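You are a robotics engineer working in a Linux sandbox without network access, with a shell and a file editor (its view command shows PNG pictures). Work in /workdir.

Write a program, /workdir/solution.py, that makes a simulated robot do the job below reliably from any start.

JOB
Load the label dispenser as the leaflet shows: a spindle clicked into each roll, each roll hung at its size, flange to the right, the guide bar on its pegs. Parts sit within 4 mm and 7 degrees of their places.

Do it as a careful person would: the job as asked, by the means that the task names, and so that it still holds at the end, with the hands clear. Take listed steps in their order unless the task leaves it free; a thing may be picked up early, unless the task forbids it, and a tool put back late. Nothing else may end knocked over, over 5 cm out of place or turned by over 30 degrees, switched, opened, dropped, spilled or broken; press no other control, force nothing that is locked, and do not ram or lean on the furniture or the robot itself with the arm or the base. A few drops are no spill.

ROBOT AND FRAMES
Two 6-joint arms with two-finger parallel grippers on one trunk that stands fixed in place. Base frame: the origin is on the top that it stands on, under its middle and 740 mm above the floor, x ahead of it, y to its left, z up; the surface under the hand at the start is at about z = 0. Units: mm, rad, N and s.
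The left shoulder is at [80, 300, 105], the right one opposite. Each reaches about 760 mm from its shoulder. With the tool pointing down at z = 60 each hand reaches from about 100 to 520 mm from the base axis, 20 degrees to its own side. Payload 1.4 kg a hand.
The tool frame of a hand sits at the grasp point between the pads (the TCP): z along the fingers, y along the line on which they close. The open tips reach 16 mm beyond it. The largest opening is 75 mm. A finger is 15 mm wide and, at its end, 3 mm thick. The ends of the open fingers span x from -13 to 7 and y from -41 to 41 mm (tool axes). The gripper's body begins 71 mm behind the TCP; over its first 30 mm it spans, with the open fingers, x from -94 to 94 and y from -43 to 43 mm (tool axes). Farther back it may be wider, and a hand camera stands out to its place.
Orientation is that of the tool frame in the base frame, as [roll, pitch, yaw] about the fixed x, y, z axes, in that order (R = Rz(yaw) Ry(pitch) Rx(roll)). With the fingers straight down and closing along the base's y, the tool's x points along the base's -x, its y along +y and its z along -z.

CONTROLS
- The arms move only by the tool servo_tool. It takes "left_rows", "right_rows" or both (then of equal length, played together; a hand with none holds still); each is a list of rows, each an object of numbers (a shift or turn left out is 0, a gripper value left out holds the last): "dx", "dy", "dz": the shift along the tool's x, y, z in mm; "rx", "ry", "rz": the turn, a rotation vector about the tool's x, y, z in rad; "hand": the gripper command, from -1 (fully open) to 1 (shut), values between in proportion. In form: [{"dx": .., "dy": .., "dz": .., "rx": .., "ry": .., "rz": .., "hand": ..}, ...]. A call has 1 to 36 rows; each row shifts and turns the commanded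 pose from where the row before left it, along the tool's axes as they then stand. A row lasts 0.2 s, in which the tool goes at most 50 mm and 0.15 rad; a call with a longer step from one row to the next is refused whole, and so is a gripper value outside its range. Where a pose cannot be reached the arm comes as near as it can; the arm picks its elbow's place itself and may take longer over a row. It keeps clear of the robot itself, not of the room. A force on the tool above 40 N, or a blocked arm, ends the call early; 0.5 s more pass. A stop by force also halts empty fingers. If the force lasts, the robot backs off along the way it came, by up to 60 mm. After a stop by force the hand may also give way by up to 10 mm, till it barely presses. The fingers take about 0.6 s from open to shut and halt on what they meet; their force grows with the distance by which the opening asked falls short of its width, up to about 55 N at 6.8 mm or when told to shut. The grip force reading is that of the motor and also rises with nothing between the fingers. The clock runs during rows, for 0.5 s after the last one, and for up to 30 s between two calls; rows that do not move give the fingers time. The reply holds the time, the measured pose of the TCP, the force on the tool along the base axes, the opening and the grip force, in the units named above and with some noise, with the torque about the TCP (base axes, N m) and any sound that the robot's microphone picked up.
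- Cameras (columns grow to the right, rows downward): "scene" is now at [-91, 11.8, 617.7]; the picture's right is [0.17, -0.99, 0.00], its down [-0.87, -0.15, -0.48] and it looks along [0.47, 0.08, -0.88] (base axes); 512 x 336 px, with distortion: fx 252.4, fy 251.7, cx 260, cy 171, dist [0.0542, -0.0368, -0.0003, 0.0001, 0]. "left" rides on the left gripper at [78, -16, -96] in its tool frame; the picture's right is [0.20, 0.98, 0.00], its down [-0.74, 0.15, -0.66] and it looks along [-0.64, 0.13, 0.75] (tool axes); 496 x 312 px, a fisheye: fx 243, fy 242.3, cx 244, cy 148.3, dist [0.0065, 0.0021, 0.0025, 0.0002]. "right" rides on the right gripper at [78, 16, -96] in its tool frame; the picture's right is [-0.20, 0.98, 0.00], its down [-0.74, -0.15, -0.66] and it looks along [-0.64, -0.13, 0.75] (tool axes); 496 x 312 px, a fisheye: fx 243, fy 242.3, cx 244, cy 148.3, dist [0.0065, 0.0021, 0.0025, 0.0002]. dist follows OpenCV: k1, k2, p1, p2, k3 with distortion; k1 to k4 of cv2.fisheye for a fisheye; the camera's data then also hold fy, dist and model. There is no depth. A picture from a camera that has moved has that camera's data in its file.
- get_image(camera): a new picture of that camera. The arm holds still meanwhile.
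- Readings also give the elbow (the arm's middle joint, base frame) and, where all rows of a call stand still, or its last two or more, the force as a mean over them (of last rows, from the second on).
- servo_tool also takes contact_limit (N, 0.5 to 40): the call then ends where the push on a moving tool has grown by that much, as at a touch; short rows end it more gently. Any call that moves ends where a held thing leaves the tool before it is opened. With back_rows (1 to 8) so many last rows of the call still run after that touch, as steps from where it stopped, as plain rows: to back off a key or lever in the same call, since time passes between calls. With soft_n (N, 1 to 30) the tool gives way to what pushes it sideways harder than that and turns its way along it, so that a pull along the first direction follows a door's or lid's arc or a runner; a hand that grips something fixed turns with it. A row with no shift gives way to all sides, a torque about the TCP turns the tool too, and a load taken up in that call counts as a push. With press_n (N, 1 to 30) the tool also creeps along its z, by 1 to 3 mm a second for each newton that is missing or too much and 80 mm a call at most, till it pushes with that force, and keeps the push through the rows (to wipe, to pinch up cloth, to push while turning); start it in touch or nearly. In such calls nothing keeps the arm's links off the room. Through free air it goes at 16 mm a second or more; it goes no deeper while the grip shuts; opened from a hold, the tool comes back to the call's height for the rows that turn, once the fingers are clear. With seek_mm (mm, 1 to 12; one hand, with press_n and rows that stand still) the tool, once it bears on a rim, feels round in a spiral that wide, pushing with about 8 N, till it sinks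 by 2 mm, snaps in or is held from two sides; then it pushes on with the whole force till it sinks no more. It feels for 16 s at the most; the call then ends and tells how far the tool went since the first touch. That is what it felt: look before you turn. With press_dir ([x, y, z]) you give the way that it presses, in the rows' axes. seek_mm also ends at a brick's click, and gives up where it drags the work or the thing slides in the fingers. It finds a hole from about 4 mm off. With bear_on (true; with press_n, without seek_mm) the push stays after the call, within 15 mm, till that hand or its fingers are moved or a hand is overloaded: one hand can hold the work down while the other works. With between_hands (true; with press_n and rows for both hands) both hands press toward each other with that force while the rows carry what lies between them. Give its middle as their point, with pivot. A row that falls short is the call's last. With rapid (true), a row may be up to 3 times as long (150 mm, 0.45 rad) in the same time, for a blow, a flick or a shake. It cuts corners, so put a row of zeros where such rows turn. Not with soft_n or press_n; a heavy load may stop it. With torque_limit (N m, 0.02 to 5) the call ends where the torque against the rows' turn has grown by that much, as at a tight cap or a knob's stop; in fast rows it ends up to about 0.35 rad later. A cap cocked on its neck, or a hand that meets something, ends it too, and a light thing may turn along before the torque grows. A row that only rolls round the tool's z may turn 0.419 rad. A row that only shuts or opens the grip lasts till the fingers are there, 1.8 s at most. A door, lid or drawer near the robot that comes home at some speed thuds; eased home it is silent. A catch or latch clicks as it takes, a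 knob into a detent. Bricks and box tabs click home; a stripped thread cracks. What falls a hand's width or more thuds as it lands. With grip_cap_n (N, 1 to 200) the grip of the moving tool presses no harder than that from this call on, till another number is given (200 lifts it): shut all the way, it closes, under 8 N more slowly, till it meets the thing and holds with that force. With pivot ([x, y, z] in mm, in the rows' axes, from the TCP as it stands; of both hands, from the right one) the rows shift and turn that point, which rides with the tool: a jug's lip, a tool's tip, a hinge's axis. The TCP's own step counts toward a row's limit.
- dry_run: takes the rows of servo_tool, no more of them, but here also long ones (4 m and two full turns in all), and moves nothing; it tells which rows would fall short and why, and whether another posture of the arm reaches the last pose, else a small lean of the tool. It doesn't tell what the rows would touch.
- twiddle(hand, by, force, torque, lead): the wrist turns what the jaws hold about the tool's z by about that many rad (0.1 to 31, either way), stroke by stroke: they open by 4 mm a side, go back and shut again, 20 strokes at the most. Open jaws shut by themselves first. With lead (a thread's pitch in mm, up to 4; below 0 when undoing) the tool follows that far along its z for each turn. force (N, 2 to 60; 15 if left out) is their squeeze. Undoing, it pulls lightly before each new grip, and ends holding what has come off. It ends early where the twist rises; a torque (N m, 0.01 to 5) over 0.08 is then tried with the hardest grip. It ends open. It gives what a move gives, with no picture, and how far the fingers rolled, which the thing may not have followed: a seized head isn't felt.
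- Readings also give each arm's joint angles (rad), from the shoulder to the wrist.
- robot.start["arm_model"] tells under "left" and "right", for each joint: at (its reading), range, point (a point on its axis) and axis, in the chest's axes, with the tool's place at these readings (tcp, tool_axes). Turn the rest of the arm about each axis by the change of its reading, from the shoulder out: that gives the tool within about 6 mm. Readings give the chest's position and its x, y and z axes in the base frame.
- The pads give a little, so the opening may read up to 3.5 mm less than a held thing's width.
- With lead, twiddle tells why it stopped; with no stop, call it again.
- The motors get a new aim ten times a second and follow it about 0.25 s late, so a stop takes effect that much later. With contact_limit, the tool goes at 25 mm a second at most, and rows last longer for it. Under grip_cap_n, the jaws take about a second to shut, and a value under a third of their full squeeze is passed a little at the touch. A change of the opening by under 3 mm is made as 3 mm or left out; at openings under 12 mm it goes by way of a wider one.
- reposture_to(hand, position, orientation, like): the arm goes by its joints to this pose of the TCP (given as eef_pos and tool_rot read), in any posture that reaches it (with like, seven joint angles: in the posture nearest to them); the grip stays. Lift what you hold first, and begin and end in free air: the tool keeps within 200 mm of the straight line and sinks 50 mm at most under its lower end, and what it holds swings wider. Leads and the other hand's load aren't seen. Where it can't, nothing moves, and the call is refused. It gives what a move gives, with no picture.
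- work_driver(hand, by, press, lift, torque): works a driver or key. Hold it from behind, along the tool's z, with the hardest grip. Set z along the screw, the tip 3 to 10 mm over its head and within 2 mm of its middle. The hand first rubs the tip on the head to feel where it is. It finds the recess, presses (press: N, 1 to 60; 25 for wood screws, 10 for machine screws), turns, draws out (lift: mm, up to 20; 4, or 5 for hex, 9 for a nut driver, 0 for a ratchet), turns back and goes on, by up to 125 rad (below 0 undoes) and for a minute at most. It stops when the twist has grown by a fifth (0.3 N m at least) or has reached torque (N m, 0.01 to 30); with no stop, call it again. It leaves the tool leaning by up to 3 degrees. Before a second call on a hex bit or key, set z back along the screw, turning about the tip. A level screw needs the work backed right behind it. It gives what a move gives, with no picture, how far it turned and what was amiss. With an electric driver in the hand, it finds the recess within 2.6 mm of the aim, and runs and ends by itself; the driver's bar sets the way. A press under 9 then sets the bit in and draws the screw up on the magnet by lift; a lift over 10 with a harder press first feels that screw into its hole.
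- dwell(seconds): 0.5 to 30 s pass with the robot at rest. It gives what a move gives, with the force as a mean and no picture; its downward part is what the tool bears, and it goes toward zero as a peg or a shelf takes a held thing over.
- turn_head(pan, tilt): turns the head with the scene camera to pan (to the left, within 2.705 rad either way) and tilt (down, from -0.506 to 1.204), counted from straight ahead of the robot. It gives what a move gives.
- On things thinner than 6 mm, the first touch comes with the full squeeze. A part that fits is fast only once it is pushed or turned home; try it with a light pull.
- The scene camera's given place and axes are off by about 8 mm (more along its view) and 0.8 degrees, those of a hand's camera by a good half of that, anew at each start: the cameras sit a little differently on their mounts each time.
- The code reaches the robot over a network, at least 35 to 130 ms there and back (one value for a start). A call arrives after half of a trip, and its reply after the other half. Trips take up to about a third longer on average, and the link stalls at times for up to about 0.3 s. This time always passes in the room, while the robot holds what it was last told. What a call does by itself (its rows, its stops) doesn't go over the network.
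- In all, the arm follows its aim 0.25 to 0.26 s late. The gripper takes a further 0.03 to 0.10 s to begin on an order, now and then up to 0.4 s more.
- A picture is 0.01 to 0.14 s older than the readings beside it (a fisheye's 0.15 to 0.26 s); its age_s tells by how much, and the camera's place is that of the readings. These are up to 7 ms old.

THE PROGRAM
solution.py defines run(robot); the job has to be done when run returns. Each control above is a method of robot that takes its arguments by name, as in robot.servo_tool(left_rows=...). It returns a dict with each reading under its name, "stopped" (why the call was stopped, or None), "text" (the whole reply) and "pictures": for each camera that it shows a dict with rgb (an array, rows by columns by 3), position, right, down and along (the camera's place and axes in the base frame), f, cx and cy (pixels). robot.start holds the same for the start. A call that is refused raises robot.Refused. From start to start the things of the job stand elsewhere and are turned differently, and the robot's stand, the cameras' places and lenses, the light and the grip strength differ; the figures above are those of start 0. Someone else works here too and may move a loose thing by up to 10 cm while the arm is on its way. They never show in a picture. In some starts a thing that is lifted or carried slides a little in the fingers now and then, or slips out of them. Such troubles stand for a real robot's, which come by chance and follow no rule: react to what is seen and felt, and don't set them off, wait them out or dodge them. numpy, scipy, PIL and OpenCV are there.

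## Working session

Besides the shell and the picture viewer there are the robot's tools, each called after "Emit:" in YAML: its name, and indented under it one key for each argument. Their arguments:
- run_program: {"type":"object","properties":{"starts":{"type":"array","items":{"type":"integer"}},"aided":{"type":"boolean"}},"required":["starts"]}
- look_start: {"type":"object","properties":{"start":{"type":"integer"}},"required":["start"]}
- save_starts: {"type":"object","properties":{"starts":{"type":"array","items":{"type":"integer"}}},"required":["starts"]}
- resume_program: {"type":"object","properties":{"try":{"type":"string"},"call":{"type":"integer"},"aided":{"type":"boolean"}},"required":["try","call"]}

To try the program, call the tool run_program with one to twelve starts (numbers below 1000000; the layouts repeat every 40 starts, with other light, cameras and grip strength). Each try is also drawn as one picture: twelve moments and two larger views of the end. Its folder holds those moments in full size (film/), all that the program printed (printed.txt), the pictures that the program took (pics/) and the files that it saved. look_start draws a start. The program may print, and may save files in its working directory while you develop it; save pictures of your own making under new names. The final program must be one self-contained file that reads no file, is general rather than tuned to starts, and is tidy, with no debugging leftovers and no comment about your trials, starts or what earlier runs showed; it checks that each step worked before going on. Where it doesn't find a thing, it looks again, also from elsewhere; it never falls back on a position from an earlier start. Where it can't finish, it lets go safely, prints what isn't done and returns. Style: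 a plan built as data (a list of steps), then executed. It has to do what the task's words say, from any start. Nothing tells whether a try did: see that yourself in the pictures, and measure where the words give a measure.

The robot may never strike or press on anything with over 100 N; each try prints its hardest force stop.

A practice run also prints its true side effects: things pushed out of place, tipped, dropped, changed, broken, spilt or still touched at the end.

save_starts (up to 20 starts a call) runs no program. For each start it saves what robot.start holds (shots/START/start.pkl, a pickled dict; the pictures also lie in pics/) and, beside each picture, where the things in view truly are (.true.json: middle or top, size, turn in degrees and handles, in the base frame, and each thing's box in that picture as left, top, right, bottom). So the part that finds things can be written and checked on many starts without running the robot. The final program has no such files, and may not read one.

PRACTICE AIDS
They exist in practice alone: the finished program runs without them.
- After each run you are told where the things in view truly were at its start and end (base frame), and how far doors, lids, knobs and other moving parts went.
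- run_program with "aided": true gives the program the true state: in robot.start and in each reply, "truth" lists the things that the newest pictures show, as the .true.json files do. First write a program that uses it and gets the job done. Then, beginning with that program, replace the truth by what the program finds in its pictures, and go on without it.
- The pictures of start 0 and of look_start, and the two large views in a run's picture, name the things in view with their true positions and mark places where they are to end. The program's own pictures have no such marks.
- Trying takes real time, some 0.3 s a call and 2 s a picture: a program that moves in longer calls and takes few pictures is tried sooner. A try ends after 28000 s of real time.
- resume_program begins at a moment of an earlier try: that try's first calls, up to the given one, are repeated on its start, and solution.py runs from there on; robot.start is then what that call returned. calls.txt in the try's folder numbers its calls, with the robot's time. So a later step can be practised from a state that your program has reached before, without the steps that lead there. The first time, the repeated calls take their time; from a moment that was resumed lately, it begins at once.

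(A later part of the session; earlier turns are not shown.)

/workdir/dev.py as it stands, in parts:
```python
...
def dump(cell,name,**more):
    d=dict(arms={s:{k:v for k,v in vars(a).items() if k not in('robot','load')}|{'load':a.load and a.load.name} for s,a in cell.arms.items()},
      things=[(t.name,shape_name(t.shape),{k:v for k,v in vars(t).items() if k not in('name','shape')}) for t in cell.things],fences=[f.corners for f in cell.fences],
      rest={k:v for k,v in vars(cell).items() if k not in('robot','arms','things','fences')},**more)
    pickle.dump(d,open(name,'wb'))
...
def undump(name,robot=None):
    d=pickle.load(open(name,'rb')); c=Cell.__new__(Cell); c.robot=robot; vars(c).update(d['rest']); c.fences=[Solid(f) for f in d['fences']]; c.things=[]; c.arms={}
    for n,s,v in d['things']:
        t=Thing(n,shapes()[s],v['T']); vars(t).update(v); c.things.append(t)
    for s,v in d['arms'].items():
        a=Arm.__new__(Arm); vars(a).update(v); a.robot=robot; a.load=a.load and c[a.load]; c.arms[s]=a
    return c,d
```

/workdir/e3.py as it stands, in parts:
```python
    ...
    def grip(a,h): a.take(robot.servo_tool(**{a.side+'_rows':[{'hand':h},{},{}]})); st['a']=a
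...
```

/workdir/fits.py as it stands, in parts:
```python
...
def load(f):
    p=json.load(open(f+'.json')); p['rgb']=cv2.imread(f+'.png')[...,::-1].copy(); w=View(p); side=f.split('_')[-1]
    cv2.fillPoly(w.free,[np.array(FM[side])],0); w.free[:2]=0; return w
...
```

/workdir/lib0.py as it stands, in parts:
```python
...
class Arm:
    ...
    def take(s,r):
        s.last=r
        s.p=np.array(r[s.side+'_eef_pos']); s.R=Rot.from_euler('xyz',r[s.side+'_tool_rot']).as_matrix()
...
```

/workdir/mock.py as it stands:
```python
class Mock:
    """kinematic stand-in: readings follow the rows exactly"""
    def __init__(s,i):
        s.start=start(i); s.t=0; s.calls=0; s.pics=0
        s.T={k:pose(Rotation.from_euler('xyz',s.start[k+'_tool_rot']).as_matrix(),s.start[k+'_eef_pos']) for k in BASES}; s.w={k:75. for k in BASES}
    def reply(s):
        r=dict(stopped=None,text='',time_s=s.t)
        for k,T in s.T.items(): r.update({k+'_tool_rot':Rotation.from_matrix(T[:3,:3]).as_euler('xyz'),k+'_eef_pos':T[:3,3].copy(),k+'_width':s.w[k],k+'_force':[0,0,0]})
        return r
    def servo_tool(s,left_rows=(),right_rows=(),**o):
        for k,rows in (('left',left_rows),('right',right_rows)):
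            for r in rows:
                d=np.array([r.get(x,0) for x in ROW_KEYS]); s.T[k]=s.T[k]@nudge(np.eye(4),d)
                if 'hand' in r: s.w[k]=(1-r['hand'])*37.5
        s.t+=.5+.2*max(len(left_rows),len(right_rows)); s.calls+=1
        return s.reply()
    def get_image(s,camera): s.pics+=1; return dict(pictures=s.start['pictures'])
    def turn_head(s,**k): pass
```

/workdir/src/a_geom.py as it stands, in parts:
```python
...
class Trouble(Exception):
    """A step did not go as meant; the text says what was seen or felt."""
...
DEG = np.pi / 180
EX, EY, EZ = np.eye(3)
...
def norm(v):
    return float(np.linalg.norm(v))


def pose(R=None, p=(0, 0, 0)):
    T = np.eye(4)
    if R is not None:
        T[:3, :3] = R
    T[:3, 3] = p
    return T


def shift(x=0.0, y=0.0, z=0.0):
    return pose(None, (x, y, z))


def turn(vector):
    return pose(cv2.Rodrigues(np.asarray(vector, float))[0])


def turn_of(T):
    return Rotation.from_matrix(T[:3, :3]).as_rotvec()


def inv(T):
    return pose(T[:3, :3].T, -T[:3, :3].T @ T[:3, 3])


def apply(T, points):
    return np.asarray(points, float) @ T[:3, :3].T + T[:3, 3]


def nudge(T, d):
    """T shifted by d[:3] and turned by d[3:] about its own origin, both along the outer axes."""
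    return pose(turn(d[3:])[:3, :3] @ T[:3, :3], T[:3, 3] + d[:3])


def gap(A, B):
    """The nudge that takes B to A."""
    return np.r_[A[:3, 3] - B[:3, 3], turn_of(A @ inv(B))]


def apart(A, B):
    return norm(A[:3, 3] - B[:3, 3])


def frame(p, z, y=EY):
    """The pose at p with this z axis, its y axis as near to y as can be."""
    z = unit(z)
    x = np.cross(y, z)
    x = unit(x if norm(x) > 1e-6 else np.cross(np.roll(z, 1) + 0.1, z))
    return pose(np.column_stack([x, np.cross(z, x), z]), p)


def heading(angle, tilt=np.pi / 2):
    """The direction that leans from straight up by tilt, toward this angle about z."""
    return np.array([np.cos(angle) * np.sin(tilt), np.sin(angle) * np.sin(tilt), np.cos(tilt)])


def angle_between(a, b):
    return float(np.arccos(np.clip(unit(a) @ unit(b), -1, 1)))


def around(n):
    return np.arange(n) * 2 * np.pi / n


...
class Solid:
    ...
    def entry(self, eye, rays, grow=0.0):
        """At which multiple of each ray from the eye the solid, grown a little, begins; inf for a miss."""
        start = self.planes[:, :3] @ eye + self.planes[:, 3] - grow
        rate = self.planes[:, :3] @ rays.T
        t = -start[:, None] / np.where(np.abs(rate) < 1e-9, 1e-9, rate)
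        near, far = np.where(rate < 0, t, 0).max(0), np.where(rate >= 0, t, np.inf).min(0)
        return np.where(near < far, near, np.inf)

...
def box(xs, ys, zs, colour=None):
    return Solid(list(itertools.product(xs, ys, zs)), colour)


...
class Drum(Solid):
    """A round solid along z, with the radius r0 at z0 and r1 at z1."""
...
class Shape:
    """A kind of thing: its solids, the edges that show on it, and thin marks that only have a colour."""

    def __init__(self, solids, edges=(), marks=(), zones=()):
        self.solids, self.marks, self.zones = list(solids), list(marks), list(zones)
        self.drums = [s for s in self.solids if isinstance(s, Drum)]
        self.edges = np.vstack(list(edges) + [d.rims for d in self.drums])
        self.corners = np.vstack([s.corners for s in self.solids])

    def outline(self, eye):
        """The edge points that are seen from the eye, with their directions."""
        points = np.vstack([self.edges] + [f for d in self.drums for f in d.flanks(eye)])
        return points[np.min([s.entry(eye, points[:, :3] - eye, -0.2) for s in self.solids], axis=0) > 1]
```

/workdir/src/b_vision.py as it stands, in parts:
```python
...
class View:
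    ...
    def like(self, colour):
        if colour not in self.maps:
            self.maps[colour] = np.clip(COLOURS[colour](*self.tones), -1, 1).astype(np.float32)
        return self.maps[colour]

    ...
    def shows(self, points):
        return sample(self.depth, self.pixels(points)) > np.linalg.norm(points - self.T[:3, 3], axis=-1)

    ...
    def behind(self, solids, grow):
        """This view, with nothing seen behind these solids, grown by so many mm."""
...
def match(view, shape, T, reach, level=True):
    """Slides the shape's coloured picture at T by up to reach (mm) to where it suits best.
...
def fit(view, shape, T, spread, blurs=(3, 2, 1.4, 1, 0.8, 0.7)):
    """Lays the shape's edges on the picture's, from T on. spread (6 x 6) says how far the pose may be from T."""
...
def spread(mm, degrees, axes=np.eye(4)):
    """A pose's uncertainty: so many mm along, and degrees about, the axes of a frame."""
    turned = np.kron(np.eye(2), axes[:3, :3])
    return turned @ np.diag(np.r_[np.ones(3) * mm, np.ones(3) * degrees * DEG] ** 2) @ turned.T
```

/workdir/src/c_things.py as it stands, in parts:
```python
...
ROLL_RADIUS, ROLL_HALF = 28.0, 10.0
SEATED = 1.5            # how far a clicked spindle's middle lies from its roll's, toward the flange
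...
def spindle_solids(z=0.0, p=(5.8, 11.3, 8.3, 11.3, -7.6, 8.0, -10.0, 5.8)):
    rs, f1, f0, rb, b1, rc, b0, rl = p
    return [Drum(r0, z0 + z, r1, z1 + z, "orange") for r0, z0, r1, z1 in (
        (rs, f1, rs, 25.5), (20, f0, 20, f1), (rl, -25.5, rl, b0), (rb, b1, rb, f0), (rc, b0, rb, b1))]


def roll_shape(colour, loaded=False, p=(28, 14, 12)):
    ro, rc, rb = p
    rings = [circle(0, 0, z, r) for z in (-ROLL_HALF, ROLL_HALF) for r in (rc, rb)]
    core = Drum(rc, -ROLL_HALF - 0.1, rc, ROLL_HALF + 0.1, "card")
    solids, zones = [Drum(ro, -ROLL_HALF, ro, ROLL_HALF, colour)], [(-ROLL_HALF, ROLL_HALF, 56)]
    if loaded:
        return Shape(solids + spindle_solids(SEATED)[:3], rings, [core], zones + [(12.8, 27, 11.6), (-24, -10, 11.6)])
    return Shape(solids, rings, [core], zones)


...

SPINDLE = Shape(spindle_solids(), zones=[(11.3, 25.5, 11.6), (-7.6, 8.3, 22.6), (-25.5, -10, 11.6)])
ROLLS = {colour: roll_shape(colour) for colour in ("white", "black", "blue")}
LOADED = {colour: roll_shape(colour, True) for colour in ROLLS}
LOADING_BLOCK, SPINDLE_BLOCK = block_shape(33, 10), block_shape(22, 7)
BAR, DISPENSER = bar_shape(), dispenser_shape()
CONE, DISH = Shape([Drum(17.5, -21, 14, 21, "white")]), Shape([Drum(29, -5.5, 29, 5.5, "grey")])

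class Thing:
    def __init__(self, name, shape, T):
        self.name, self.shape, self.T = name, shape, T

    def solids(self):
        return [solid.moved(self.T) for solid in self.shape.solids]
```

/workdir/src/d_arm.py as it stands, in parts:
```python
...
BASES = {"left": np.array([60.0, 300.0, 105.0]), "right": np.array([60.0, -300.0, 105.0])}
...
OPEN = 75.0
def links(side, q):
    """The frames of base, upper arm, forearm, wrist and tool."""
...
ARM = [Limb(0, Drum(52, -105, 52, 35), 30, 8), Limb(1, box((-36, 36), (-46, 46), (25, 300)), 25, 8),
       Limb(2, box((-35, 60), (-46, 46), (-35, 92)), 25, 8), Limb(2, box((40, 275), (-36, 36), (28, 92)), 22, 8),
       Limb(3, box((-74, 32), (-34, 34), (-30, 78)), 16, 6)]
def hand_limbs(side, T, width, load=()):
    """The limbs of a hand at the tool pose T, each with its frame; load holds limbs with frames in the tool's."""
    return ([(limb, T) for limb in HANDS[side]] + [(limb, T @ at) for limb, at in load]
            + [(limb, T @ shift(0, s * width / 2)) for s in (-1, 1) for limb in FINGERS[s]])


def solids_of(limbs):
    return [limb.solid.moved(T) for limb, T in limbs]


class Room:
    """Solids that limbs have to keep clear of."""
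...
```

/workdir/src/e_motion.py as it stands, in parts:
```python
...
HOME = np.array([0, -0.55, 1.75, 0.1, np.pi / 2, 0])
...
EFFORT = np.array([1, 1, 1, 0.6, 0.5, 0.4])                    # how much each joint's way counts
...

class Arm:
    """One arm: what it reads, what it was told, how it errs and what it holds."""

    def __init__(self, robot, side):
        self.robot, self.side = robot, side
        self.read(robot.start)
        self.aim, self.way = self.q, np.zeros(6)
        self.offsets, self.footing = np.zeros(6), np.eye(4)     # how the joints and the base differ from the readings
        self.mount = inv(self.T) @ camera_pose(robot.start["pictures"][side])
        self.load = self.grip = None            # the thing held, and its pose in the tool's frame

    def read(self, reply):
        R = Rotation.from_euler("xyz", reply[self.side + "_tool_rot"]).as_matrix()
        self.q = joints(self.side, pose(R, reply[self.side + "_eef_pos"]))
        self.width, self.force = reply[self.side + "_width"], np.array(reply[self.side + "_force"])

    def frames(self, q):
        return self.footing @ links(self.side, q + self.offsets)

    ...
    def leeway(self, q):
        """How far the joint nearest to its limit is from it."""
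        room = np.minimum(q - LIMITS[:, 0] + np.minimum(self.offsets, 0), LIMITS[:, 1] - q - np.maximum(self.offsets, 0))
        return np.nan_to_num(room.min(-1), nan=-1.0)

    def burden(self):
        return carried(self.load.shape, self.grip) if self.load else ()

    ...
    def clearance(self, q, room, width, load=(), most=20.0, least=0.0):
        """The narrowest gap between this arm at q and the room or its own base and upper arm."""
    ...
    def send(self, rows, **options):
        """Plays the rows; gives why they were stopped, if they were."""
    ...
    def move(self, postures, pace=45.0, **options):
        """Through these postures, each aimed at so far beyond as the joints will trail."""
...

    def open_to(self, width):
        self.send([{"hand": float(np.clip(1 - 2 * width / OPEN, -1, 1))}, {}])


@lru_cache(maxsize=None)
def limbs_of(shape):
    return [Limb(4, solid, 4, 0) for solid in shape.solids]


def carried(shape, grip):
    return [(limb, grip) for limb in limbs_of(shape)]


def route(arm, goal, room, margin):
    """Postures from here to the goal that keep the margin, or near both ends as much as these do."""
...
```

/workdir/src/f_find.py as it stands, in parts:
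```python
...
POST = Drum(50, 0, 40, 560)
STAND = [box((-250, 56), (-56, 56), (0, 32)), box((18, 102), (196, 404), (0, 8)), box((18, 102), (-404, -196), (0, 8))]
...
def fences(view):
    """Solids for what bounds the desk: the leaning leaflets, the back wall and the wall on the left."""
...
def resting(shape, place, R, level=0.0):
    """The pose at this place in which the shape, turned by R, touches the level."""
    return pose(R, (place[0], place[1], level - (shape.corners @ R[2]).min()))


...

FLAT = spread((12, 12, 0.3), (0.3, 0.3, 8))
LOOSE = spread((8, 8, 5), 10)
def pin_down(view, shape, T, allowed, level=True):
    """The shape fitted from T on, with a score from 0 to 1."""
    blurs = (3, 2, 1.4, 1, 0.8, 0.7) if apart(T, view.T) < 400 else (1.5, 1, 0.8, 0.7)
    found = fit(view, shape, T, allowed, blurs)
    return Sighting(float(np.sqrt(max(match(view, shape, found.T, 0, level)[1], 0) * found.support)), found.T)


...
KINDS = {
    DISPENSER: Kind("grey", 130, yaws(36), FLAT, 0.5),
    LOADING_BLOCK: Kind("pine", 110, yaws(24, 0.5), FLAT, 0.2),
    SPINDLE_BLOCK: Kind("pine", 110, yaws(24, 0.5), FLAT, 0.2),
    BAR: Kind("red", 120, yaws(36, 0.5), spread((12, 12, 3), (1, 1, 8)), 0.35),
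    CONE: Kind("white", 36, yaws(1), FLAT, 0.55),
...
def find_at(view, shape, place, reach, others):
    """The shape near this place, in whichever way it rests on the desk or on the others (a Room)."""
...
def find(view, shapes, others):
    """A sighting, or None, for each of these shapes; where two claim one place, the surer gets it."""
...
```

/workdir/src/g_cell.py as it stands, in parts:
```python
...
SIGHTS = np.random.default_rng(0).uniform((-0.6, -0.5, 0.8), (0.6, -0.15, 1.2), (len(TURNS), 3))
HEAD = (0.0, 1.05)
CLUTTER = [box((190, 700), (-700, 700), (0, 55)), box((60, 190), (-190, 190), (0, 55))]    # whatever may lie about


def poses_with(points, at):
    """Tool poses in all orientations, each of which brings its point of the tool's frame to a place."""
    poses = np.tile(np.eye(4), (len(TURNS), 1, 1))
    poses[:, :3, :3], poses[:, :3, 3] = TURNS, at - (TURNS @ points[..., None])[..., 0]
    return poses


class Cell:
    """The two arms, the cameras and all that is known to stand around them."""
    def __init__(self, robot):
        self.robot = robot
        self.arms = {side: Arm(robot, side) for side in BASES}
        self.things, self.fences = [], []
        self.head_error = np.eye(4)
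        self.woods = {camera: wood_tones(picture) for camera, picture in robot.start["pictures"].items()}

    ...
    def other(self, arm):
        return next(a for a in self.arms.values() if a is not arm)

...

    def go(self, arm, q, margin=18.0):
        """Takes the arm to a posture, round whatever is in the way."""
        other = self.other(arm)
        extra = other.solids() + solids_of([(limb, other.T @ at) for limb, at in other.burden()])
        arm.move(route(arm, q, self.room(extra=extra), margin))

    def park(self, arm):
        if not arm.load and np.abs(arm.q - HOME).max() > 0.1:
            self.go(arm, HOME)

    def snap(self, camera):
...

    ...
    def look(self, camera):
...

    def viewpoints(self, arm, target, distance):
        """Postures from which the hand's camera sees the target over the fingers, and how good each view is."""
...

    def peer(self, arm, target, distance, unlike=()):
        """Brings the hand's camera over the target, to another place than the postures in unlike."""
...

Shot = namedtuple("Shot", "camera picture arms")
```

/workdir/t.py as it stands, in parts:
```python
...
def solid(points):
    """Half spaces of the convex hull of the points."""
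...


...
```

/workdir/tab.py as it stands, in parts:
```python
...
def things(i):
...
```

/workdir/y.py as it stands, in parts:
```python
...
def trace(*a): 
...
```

View /workdir/v/a.png

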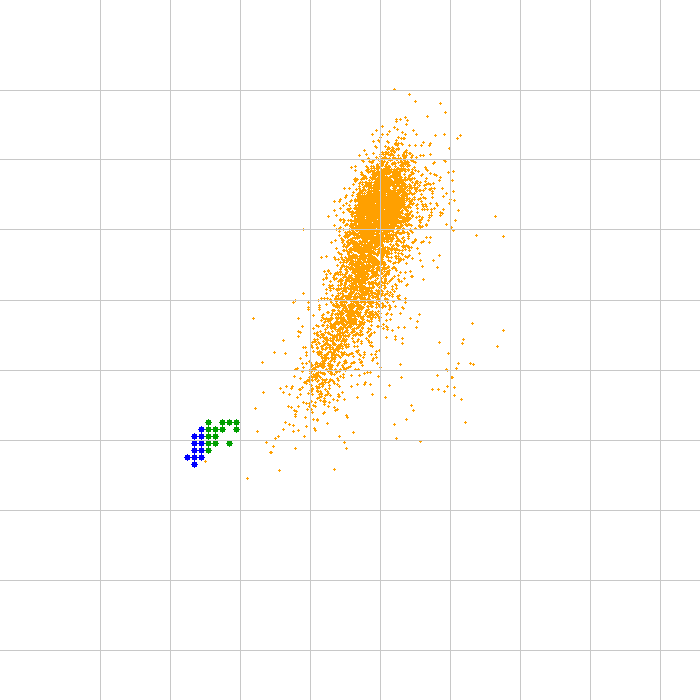

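```bash
cd /workdir && python3 - <<'E'
p='src/b_vision.py'; s=open(p).read()
a=s.index('    "pine"'); b=s.index('    "card"')
s=s[:a]+'''    "pine": lambda a, b, light: np.maximum(np.minimum(np.minimum(0.27 - a, b - 0.19), 0.13 - a + 0.4 * b) / 0.04,
                                           np.minimum(np.maximum(a - b + 0.02, 0.27 - b) / 0.08, 0)),
'''+s[b:]
open(p,'w').write(s)

p='src/a_geom.py'; s=open(p).read()
s=s.replace('''    def __init__(self, solids, edges=(), marks=(), zones=()):
        self.solids, self.marks, self.zones = list(solids), list(marks), list(zones)
''','''    def __init__(self, solids, edges=(), marks=()):
        self.solids, self.marks = list(solids), list(marks)
''')
open(p,'w').write(s)

p='src/c_things.py'; s=open(p).read()
s=s.replace('''    solids, zones = [Drum(ro, -ROLL_HALF, ro, ROLL_HALF, colour)], [(-ROLL_HALF, ROLL_HALF, 56)]
    if loaded:
        return Shape(solids + spindle_solids(SEATED)[:3], rings, [core], zones + [(12.8, 27, 11.6), (-24, -10, 11.6)])
    return Shape(solids, rings, [core], zones)
''','''    return Shape([Drum(ro, -ROLL_HALF, ro, ROLL_HALF, colour)] + spindle_solids(SEATED)[:3 * loaded], rings, [core])
''')
s=s.replace("Shape(spindle_solids(), zones=[(11.3, 25.5, 11.6), (-7.6, 8.3, 22.6), (-25.5, -10, 11.6)])","Shape(spindle_solids())")
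a=s.index('class Thing')
s=s[:a]+'''class Thing:
    """T is its pose, None while that is unknown; near tells whether a hand's camera has confirmed it."""

    def __init__(self, name, shape, T=None):
        self.name, self.shape, self.T, self.near = name, shape, T, False

    def solids(self):
        return [] if self.T is None else [solid.moved(self.T) for solid in self.shape.solids]


def aligned(shape, T, like):
    """Of the poses in which the shape looks as at T, the one nearest to like."""
    if shape is BAR:
        return T if T[:3, 0] @ like[:3, 0] > 0 else T @ turn(np.pi * EZ)
    flipped = shape in ROLLS.values() and T[:3, 2] @ like[:3, 2] < -0.2
    return frame(T[:3, 3], -T[:3, 2] if flipped else T[:3, 2], like[:3, 1]) if shape.drums == shape.solids else T


def differs(A, B, mm, degrees):
    return apart(A, B) > mm or norm(turn_of(inv(A) @ B)) > degrees * DEG


'''
open(p,'w').write(s)

p='src/f_find.py'; s=open(p).read()
s=s.replace("FLAT = spread((12, 12, 0.3), (0.3, 0.3, 8))","FLAT = spread((12, 12, 1.2), (0.4, 0.4, 8))")
open(p,'w').write(s)

p='src/g_cell.py'; s=open(p).read()
s=s.replace('''        self.things, self.fences = [], []
''','''        self.things, self.fences = [Thing(*entry) for entry in INVENTORY], []
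''')
s=s.replace('''HEAD = (0.0, 1.05)
''','''HEAD = (0.0, 1.05)
BASE_SHAPES = (DISPENSER, LOADING_BLOCK, SPINDLE_BLOCK)
INVENTORY = [("dispenser", DISPENSER), ("loading block", LOADING_BLOCK), ("spindle block", SPINDLE_BLOCK),
             ("guide bar", BAR), *((f"{colour} roll", shape) for colour, shape in ROLLS.items()),
             *[("spindle", SPINDLE), ("cone holder", CONE), ("cone dish", DISH)] * 3]
''')
s=s.replace('''        arm.move(route(arm, q, self.room(extra=extra), margin))
''','''        arm.move(route(arm, q, self.room(extra=extra + CLUTTER), margin))
''').replace("margin=18.0","margin=15.0")
a=s.index("Shot = namedtuple")
s=s[:a].rstrip()+'''

    def unhidden(self, view, *things):
        """The view of these things, as far as the others leave it free."""
        held = [(limb, arm.T @ at) for arm in self.arms.values() if arm.load not in things for limb, at in arm.burden()]
        return view.behind(self.solids(*things), -1).behind(solids_of(held), 2)

    def supports(self, *things):
        """What these things may rest on, and cannot lie in."""
        flat = KINDS[things[0].shape].allowed is not LOOSE
        return Room([POST, *STAND, *self.fences,
                     *self.solids(*things, *(t for t in self.things if flat and t.shape not in BASE_SHAPES))])

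    def settle(self, thing, T):
        """Notes a new pose; what rests on the thing goes along."""
        old = thing.T
        if old is not None:
            T = aligned(thing.shape, T, old)
        if old is not None and thing.shape in BASE_SHAPES:
            lo, hi = thing.shape.corners[:, :2].min(0), thing.shape.corners[:, :2].max(0)
            T = T @ turn(np.pi * EZ) if thing.shape is not DISPENSER and T[:3, 0] @ old[:3, 0] < 0 else T
            for rider in self.things:
                if rider is not thing and rider.T is not None and rider.T[2, 3] > 15:
                    place = apply(inv(old), rider.T[:3, 3])[:2]
                    if ((lo < place) & (place < hi)).all():
                        rider.T = T @ inv(old) @ rider.T
        level = KINDS[thing.shape].allowed is LOOSE and T[2, 2] > np.cos(5 * DEG)
        thing.T = frame(T[:3, 3], EZ, T[:3, 1]) if level else T

    def search(self, view, things):
        """Looks for these things all over the view."""
        flat = [[thing] for thing in things if thing.shape in (*BASE_SHAPES, BAR)]
        small = [thing for thing in things if [thing] not in flat]
        for thing in things:
            thing.T, thing.near = None, False
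        for group in flat + [small] * bool(small) + [group for group in flat if small]:
            found = find(self.unhidden(view, *group), [thing.shape for thing in group], self.supports(*group))
            for thing, sighting in zip(group, found):
                thing.T = sighting.T if sighting else thing.T
        for thing in small:
            if thing.T is not None:
                self.sight(view, thing)

    def sight(self, view, thing):
        """Measures a resting thing near its known place; tells whether it was made out there."""
        shape, kind, start = thing.shape, KINDS[thing.shape], thing.T
        view = self.unhidden(view, thing)
        if kind.allowed is FLAT:
            start = resting(shape, start[:, 3], frame(start[:3, 3], EZ, start[:3, 1])[:3, :3])
        starts = [start, match(view, shape, start, 14)[2]]
        best = max((pin_down(view, shape, T, kind.allowed) for T in starts), key=lambda s: s.score)
        if best.score < 0.65 or not thing.near:
            rival = find_at(view, shape, start[:3, 3], 30, self.supports(thing))
            best = rival if rival.score > best.score + 0.05 * thing.near else best
        if best.score > kind.least:
            self.settle(thing, best.T)
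            thing.near = apart(view.T, best.T) < 330
        trace("  sight", thing.name, best.score, best.T[:3, 3], round(angle_between(best.T[:3, 2], EZ) / DEG))
        return best.score > kind.least

    def shown(self, view, thing):
        """Which part of the thing the view would show."""
        points = apply(thing.T, thing.shape.outline(apply(inv(thing.T), view.T[:3, 3]))[:, :3])
        return self.unhidden(view, thing).shows(points).mean()

    def vanished(self, view, thing):
        """Whether the view shows the thing's place without it."""
        return self.shown(view, thing) > 0.5 and match(self.unhidden(view, thing), thing.shape, thing.T, 9)[1] < 0.15

    def watch(self, arm, target):
        """Looks with the hand's camera: measures what the hand holds, the target, and what lies around it."""
        view = self.look(arm.side)
        if arm.load:
            self.measure(view, arm)
        around_target = [thing for thing in self.things if thing.T is not None and not self.holder(thing)
                         and apart(thing.T, target.T) < (220 if thing.shape in BASE_SHAPES else 130)]
        for thing in around_target:
            if thing is target or self.vanished(view, thing):
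                if not self.sight(view, thing) and thing is target:
                    thing.near = False
                    raise Trouble(f"the {thing.name} is not where it was")
            elif not thing.near and self.shown(view, thing) > 0.6:
                self.sight(view, thing)
        return view

    def measure(self, view, holder):
        """How the held thing sits between the holder's fingers."""
        shape, start = holder.load.shape, holder.T @ holder.grip.T
        view, allowed = self.unhidden(view, holder.load), spread((4, 2, 4), (2, 8, 2), holder.T)
        starts = [start] + [match(view, shape, start @ turn(tilt * DEG * start[:3, :3].T @ holder.T[:3, 1]), 8, False)[2]
                            for tilt in (0, -12, 12)]
        best = max((pin_down(view, shape, T, allowed, False) for T in starts), key=lambda s: s.score)
        trace("  in hand", best.score, gap(inv(holder.T) @ aligned(shape, best.T, start), holder.grip.T) * [1, 1, 1, 57, 57, 57])
        if best.score < 0.4:
            raise Trouble(f"the {holder.load.name} does not sit in the {holder.side} hand as it did")
        holder.grip = Grip(inv(holder.T) @ aligned(shape, best.T, start), holder.grip.width)

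    def survey(self):
        """Checks all resting things from the head, and searches for those that are gone."""
        for arm in self.arms.values():
            self.park(arm)
        view = self.look("scene")
        gone = [thing for thing in self.things if not self.holder(thing)
                and (thing.T is None or not (self.shown(view, thing) < 0.5 or self.still_there(view, thing)))]
        self.search(view, gone)

    def still_there(self, view, thing):
        old, near = thing.T, thing.near
        seen = self.sight(view, thing)
        if seen and near and apart(old, thing.T) < 9:
            self.settle(thing, old)
            thing.near = True
        return seen

    def inspect(self, thing, unlike=()):
        """Has the nearer hand look at the thing from close by."""
        free = [arm for arm in self.arms.values() if not arm.load] or list(self.arms.values())
        arm = min(free, key=lambda a: norm(thing.T[:3, 3] - BASES[a.side]))
        self.park(self.other(arm))
        self.peer(arm, thing.T[:3, 3], 260 if thing.shape in (*BASE_SHAPES, BAR) else 200, unlike)
        self.watch(arm, thing)


Shot = namedtuple("Shot", "camera picture arms")


'''
open(p,'w').write(s)

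p='src/e_motion.py'; s=open(p).read()
s=s.replace("carried(self.load.shape, self.grip) if","carried(self.load.shape, self.grip.T) if")
s=s.replace("# the thing held, and its pose in the tool's frame","# the thing held, and how")
s=s.replace('''class Arm:
''','''class Grip:
    """A way to hold a thing: its pose in the tool's frame, its width there, and how much this way is disliked."""

    def __init__(self, T, width, cost=0.0):
        self.T, self.width, self.cost = T, width, cost
        self.opening = min(OPEN, width + 16)


class Arm:
''')
s=s.replace('''    def open_to(self, width):
        self.send([{"hand": float(np.clip(1 - 2 * width / OPEN, -1, 1))}, {}])
''','''    def open_to(self, width):
        if abs(self.width - width) > 2:
            self.send([{"hand": float(np.clip(1 - 2 * width / OPEN, -1, 1))}, {}])

    def holds(self, grip):
        return grip.width - 5 < self.width < grip.width + 3
''')
open(p,'w').write(s)
E
cat > src/h_calib.py <<'E'
# ---------------------------------------------------------------- learning how arms and cameras err

CALIBRATION_VIEWS = 7
ARM_ERRORS = np.r_[[2 * DEG] * 6, [4] * 3, [0.5 * DEG] * 3, [2.5] * 3, [0.7 * DEG] * 2]     # joints, camera, base
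HEAD_ERRORS, PLACE_ERRORS = np.r_[6, 6, 10, [0.8 * DEG] * 3], np.array([50, 50, 0.2])


def catch(view, T, reach):
    """The dispenser's fit where it may be up to reach (mm) and some degrees from T."""
    starts = [nudge(T, np.r_[0, 0, 0, 0, 0, yaw * DEG]) for yaw in ((0, -3, 3, -6, 6, -9, 9) if reach > 20 else (0,))]
    return max((fit(view, DISPENSER, match(view, DISPENSER, start, reach, False)[2], spread(12, 5),
                    (5, 4, 3, 2, 1.4, 1, 0.8, 0.7)) for start in starts), key=lambda f: f.support)


class Calibration:
    """Errors of joints, bases and camera mounts under which all pictures agree on where the dispenser stood."""

    def __init__(self, cell):
        self.cell, self.records, self.places, self.x = cell, [], [], np.zeros(2 * len(ARM_ERRORS) + 6)
        self.nominal = [(arm, arm.mount, arm.first) for arm in cell.arms.values()]

    def new_place(self):
        T = self.cell["dispenser"].T
        self.places.append(resting(DISPENSER, T[:, 3], frame(T[:3, 3], EZ, T[:3, 1])[:3, :3]))
        self.x = np.r_[self.x, 0, 0, 0]

    def adopt(self, x):
        """Puts these errors into effect, and gives the dispenser's places."""
        *parts, head, shifts = np.split(x, np.cumsum([len(ARM_ERRORS)] * 2 + [6]))
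        for (arm, mount, first), part in zip(self.nominal, parts):
            arm.offsets, camera, base = np.split(part * ARM_ERRORS, (6, 12))
            arm.mount, arm.footing = nudge(mount, camera), turn((*base[3:], 0))
            arm.footing[:3, 3] = links(arm.side, first)[4][:3, 3] - arm.frames(first)[4][:3, 3] + base[:3]
        self.cell.head_error = nudge(np.eye(4), head * HEAD_ERRORS)
        return [nudge(T, np.r_[dx, dy, 0, 0, 0, yaw])
                for T, (dx, dy, yaw) in zip(self.places, shifts.reshape(-1, 3) * PLACE_ERRORS)]

    def misses(self, x):
        places = self.adopt(x)
        misses = [weight @ gap(self.cell.eye(shot) @ seen, places[k]) for shot, k, seen, weight in self.records]
        return np.concatenate([x] + [miss / (1 + miss @ miss / 60) ** 0.25 for miss in misses])

    def solve(self):
        result = least_squares(self.misses, self.x, max_nfev=15)
        self.x = result.x
        self.cell["dispenser"].T = self.adopt(self.x)[-1]
        return result.cost

    def add(self, shot, reach):
        """Takes the picture in if it shows the dispenser, in keeping with the others."""
        view = self.cell.view(shot)
        found = catch(view, self.cell["dispenser"].T, reach)
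        trace(shot.camera, found.support, found.seen, gap(found.T, self.cell["dispenser"].T) * [1, 1, 1, 57, 57, 57])
        if found.support < 0.52 or found.seen < 0.45:
            return False
        doubt = np.linalg.inv(found.information) + spread(0.3, 0.1)
        before = self.misses(self.x) @ self.misses(self.x) / 2
        self.records.append((shot, len(self.places) - 1, inv(view.T) @ found.T,
                             np.linalg.cholesky(np.linalg.inv(doubt)).T))
        if self.solve() < before + 40:
            return True
        self.records.pop()
        self.solve()
        return False

    def tour(self, arm):
        """Has the hand look at the dispenser from postures far apart; tells whether enough pictures were good."""
        cell, good, used = self.cell, 0, []
        room = cell.room(extra=CLUTTER)
        postures, worth = cell.viewpoints(arm, apply(cell["dispenser"].T, (0, -10, 30)), 255)
        merit = worth.copy()
        while good < CALIBRATION_VIEWS and len(used) < good + 3 and merit.max() > 0:
            k, margin = int(np.argmax(merit)), 45 if good < 2 else 25
            merit[k] = 0
            if arm.clearance(postures[k], room, OPEN, (), margin + 1, margin) > margin:
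                arm.move(route(arm, postures[k], room, margin))
                good += self.add(cell.snap(arm.side), 60 if good < 4 else 18)
                used.append(postures[k])
                distances = np.linalg.norm((postures[:, None] - used) * (1, 1, 1, 1, 1, 0.6), axis=2).min(1)
                merit = (merit > 0) * distances * worth
        arm.move(route(arm, HOME, room, 25))
        return good >= CALIBRATION_VIEWS

    def overlook(self):
        """Finds the dispenser from the head; tells whether it has been moved."""
        cell, dispenser = self.cell, self.cell["dispenser"]
        shot, old = cell.snap("scene"), dispenser.T
        cell.search(cell.view(shot), [dispenser])
        if dispenser.T is None:
            dispenser.T = old
            raise Trouble("the dispenser is not to be seen")
        moved = old is None or differs(old, dispenser.T, 6, 2)
        if moved:
            self.new_place()
        self.add(shot, 10)
        return moved


def calibrate(cell):
    calibration = Calibration(cell)
    calibration.overlook()
    for arm in cell.arms.values():
        for _ in range(4):
            kept = list(calibration.records)
            complete = calibration.tour(arm)
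            toured = calibration.records[len(kept):]
            if not calibration.overlook() and complete:
                break
            calibration.records = [record for record in calibration.records if all(record is not r for r in toured)]
            calibration.solve()
        else:
            raise Trouble(f"the {arm.side} camera does not make out the dispenser")
    trace(lambda: calibration.x[:34].reshape(2, -1) * ARM_ERRORS * np.where(ARM_ERRORS < 1, 57, 1))
    trace(lambda: np.linalg.norm(calibration.misses(calibration.x)[len(calibration.x):].reshape(-1, 6), axis=1))


E
sed -i 's/        self.aim, self.way = self.q, np.zeros(6)\n        self.offsets/X/' src/e_motion.py && python3 - <<'E'
p='/workdir/src/e_motion.py'; s=open(p).read()
s=s.replace("""        self.read(robot.start)
        self.aim, self.way = self.q, np.zeros(6)
""","""        self.read(robot.start)
        self.first, self.aim, self.way = self.q, self.q, np.zeros(6)
""")
open(p,'w').write(s)
E
cat > src/i_grips.py <<'E'
# ---------------------------------------------------------------- ways to hold things and to pass them on

BACK, LIFT = 60.0, 60.0         # from how far a hand closes in; how far it lifts what it takes
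PAD, DEEP_PAD = (-0.5, 0, 9), (-3, 0, 2)
SPINS = np.array([turn(a * EZ) for a in around(24)])


def round_grips(shape, holds):
    """Grips at these (z, width, point on the pads, cost), from all sides from which the hand stays off the rest."""
    room, grips = Room(shape.solids), []
    for (z, width, pad, cost), tilt in itertools.product(holds, range(-180, 180, 15)):
        T = shift(*pad) @ turn((180 - tilt) * DEG * EY) @ shift(0, 0, -z)
        if room.clearance(hand_limbs("left", inv(T), width + 2.4), 2, 1.1) > 1.1:
            grips.append(Grip(T, width, cost + 0.15 * (tilt % 90 > 0) + 0.15 * (tilt % 30 > 0)))
    return grips


@lru_cache(maxsize=None)
def grips_of(shape):
    stubs = [(19.5, 11.6, PAD, 0), (21.5, 11.6, PAD, 0.6), (-19, 11.6, PAD, 0.2)]
    rim = [(0, 56, DEEP_PAD, 0), (0, 56, PAD, 0.3)]
    if shape is BAR:
        return [Grip(shift(-2, 0, 8 + high) @ turn((180 - tilt) * DEG * EY) @ shift(-x), 14, abs(x) / 60 + high / 4)
                for x in (0, -36, 36, -72, 72) for tilt in (0, -15, 15, -30, 30) for high in (4.5, 7)]
    if shape is SPINDLE:
        return round_grips(shape, stubs + [(0, 22.6, PAD, 0), (-2.5, 22.6, PAD, 0.3), (9.8, 40, PAD, 1)])
    if shape in ROLLS.values():
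        return round_grips(shape, rim + [(3, 56, PAD, 0.6), (6, 56, PAD, 1.2), (-3, 56, PAD, 0.6)])
    return round_grips(shape, rim + [(3, 56, PAD, 0.8)] + [(z + SEATED, *rest) for z, *rest in stubs])


def spins_of(shape):
    return SPINS[::12] if shape is BAR else SPINS


Stance = namedtuple("Stance", "cost arm grip T")


def stance(arm, shape, T, grip, room, spins=None):
    """The best tool pose for taking up, or letting go of, a thing at T with this grip; None if there is none."""
    poses = T @ (spins_of(shape) if spins is None else spins) @ inv(grip.T)
    paths = [poses, poses @ shift(0, 0, -25), poses @ shift(0, 0, -BACK), shift(0, 0, 25) @ poses, shift(0, 0, LIFT) @ poses]
    postures = arm.solve(np.array(paths))
    leeways = arm.leeway(postures).min(0)
    costs = grip.cost + 3 * (1 + poses[:, 2, 2]) + 4 * poses[:, 2, 1] ** 2 + 0.04 / np.maximum(leeways, 1e-3)
    best = None
    for k in sorted(np.flatnonzero(leeways > 0.02), key=lambda k: costs[k]):
        if best and costs[k] + 0.5 > best.cost:
            break
        free = 8.0
        for step, width in enumerate([grip.opening] * 3 + [grip.width] * 2 + [grip.width]):
            if free > 1.2:
                free = arm.clearance(postures[step % 5, k], room, width, (), free, 1.2)
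        if free > 1.2 and (not best or costs[k] + 4 / free < best.cost):
            best = Stance(costs[k] + 4 / free, arm, grip, poses[k])
    return best


@lru_cache(maxsize=None)
def handshakes(side, held, taken):
    """Poses of the taker's tool in the giver's frame in which the two hands stay apart, each with its gap."""
    if (held.T[2, :3] @ taken.T[2, :3] > 0.9) or abs(held.T[2, 2] + taken.T[2, 2]) > 1.75:
        return []
    taker = next(s for s in BASES if s != side)
    giver = Room(solids_of(hand_limbs(side, np.eye(4), held.width) + hand_limbs(side, np.eye(4), held.opening)[-6:]))
    found = []
    for between in held.T @ SPINS[::2] @ inv(taken.T):
        free = 12.0 if between[2, 2] < 0.35 else 0
        for T, width in ((between, taken.width), (between, taken.opening), (between @ shift(0, 0, -30), taken.opening),
                         (shift(0, 0, 20) @ between, taken.width), (shift(0, 0, 45) @ between, taken.width)):
            if free > 3:
                free = giver.clearance(hand_limbs(taker, T, width), free, 3)
        if free > 3:
            found.append((free, between))
    return found


MEETING_PLACES = np.array([(300, 0, 170), (250, 0, 230), (350, 0, 200), (300, 70, 190), (300, -70, 190)])
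Meeting = namedtuple("Meeting", "cost giver posture taken between")


class Planner:
    """Finds the fewest passes from hand to hand after which a thing can be put where it is to go."""

    def __init__(self, cell, thing, goal):
        self.cell, self.thing, self.goal, self.room = cell, thing, goal, cell.room(thing)
        self.wide = cell.room(thing, extra=CLUTTER)
        for name in ("ending", "onward", "offers", "meeting"):
            setattr(self, name, lru_cache(maxsize=None)(getattr(self, name)))

    def ending(self, arm, grip):
        """How this grip puts the thing down."""
        return self.goal.suits(grip) and stance(arm, self.thing.shape, self.goal.pose(), grip, self.room) or None

    def offers(self, arm, grip):
        """Tool poses and postures in which the arm can hold the thing out."""
        poses = np.vstack([poses_with(grip.T[:3, 3], place) for place in MEETING_PLACES])
        poses = poses[arm.leeway(arm.solve(poses)) > 0.12]
        poses = poses[arm.leeway(arm.solve(poses @ shift(0, 0, -BACK))) > 0.05]
        return poses, arm.solve(poses)

    def meeting(self, giver, held, taken):
        taker, options = self.cell.other(giver), []
        for free, between in handshakes(giver.side, held, taken):
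            poses, postures = self.offers(giver, held)
            ends, starts = taker.solve(poses @ between), taker.solve(poses @ between @ shift(0, 0, -BACK))
            leeways = np.minimum(np.minimum(taker.leeway(ends), taker.leeway(starts) + 0.05), giver.leeway(postures))
            effort = np.linalg.norm((postures - giver.q) * EFFORT, axis=1) + np.linalg.norm((ends - HOME) * EFFORT, axis=1)
            options += [(taken.cost + 8 / free + 0.1 / leeways[k] + 0.2 * effort[k], postures[k], ends[k], starts[k], between)
                        for k in np.flatnonzero(leeways > 0.1)]
        for cost, posture, end, start, between in sorted(options, key=lambda option: option[0])[:25]:
            solids, eye = giver.solids(posture, held.width), (taker.frames(start)[4] @ taker.mount)[:3, 3]
            middle = (giver.frames(posture)[4] @ held.T)[:3, 3]
            if (giver.clearance(posture, self.wide, held.opening, (), 16, 15) > 15
                    and all(taker.clearance(q, self.wide, taken.opening, (), 16, 15) > 15 for q in (end, start))
                    and taker.clearance(end, Room(solids[-len(ARM):]), taken.opening, (), 11, 10) > 10
                    and all(s.entry(eye, (middle - eye)[None])[0] > 0.93 for s in solids)):
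                return Meeting(cost, giver, posture, taken, between)

    def onward(self, arm, grip, passes):
        """The cost of getting the thing down from this grip with so many passes, and the first step; or None."""
        if not passes:
            return self.ending(arm, grip) and (self.ending(arm, grip).cost, self.ending(arm, grip))
        takers = [(self.onward(self.cell.other(arm), g, passes - 1), g) for g in grips_of(self.thing.shape)
                  if g.cost < 0.5 and handshakes(arm.side, grip, g)]
        best = None
        for rest, taken in sorted((t for t in takers if t[0]), key=lambda t: t[0][0]):
            meeting = not (best and rest[0] + 1 > best[0]) and self.meeting(arm, grip, taken)
            if meeting and (not best or rest[0] + meeting.cost < best[0]):
                best = rest[0] + meeting.cost, meeting
        return best

    def next_step(self):
        """A stance in which to take the thing up or put it down, or a meeting in which to pass it on."""
        thing, holder = self.thing, self.cell.holder(self.thing)
        takes = [] if holder else [stance(arm, thing.shape, thing.T, grip, self.room) for grip in grips_of(thing.shape)
                                   for arm in self.cell.arms.values() if not arm.load]
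        takes = sorted(filter(None, takes), key=lambda take: take.cost)
        for passes in range(4):
            if holder and self.onward(holder, holder.grip, passes):
                return self.onward(holder, holder.grip, passes)[1]
            ways = ((take.cost + rest[0], take) for take in takes for rest in [self.onward(take.arm, take.grip, passes)] if rest)
            ways = list(itertools.islice(ways, 4))
            if ways:
                return min(ways, key=lambda way: way[0])[1]
        raise Trouble(f"no grip serves to move the {thing.name}")


E
cat > pl.py <<'E'
exec(open('/workdir/mock.py').read())
sys.path.insert(0,'/workdir')
from tab import things as alltruth
def layout(i):
    """true poses; the lean directions come from the saved scene picture"""
    f=f'/workdir/lay/{i}.pkl'
    r=Mock(i)
    if os.path.exists(f): c=undump(f,r)[0]
    else:
        c=Cell(r); sh=Shot('scene',r.start['pictures']['scene'],{s:(a.q,75) for s,a in c.arms.items()}); c.fences=fences(c.view(sh)); c.fences[1]=box((-400,900),(640,900),(0,900))
        c.things=[]; rolls=list(ROLLS); T=alltruth(i)
        for t in T:
            P=shift(*t['centre'])@turn(t['yaw']*DEG*EZ); n=t['name']
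            if n=='dispenser base': c.things.append(Thing('dispenser',DISPENSER,P@shift(0,12.5,-32)))
            if 'block' in n: c.things.append(Thing(n,LOADING_BLOCK if n[0]=='l' else SPINDLE_BLOCK,P@shift(0,0,-9)@turn(np.pi/2*EZ)))
            if n=='guide bar': c.things.append(Thing(n,BAR,P))
            if 'cone' in n: c.things.append(Thing(n,CONE if 'holder' in n else DISH,P))
        for t in T:
            p=np.array(t['centre'],float); n=t['name']
            if n=='label roll':
                k=rolls.pop(0); B=Room(c.solids()); opts=[frame(p,heading(a,t['tilt']*DEG)) for a in around(72)]
                P=max(opts,key=lambda P:B.clearance([(l,P) for l in limbs_of(ROLLS[k])],99,-99)); c.things.append(Thing(k+' roll',ROLLS[k],P))
            if n=='roll spindle':
                w=c.view(sh); opts=[frame(p,heading(a,t['tilt']*DEG)) for a in around(36)]
                P=max(opts,key=lambda P:match(w,SPINDLE,P,25)[0]); c.things.append(Thing('spindle',SPINDLE,P))
        os.makedirs('/workdir/lay',exist_ok=True); dump(c,f)
    for a in c.arms.values(): a.move([HOME])
    for t in c.things: t.near=True
    return c
E
cat pl.py > x.py; cat >> x.py <<'E'
for s in (SPINDLE,ROLLS['white'],LOADED['white'],BAR):
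    G=grips_of(s); print(len(G))
    if s is not BAR:
        d={}
        for g in G: d.setdefault((g.width,round(apply(inv(g.T),PAD)[2]) if g.width!=56 else 0),[]).append(round(np.arctan2(g.T[0,2],-g.T[2,2])/DEG))
        for k,v in d.items(): print('  ',k,sorted(set(v)))
for i in range(40): layout(i)
E
./mk.sh x.py
```

```text
35
   (11.6, 20) [0]
   (11.6, 22) [-90, -15, 0, 30, 45]
   (11.6, 21) [-75, 15]
   (11.6, -19) [-180, 90]
   (22.6, -2) [-180]
   (40, 10) [-180, -165, -150, -135, -120, -105, -90, -75, -60, -45, -30, -15, 0, 15, 30, 45, 60, 75, 90, 105, 120, 135, 150, 165]
95
   (56, 0) [-180, -165, -150, -135, -120, -105, -90, -75, -60, -45, -30, -15, 0, 15, 30, 45, 60, 75, 90, 105, 120, 135, 150, 165]
62
   (56, 0) [-180, -165, -150, -135, -120, -105, -90, -75, -60, -45, -30, -15, 0, 15, 30, 45, 60, 75, 90, 105, 120, 135, 150, 165]
   (11.6, 21) [0]
   (11.6, 23) [-90, -75, -15, 0, 15, 30, 45]
50
```

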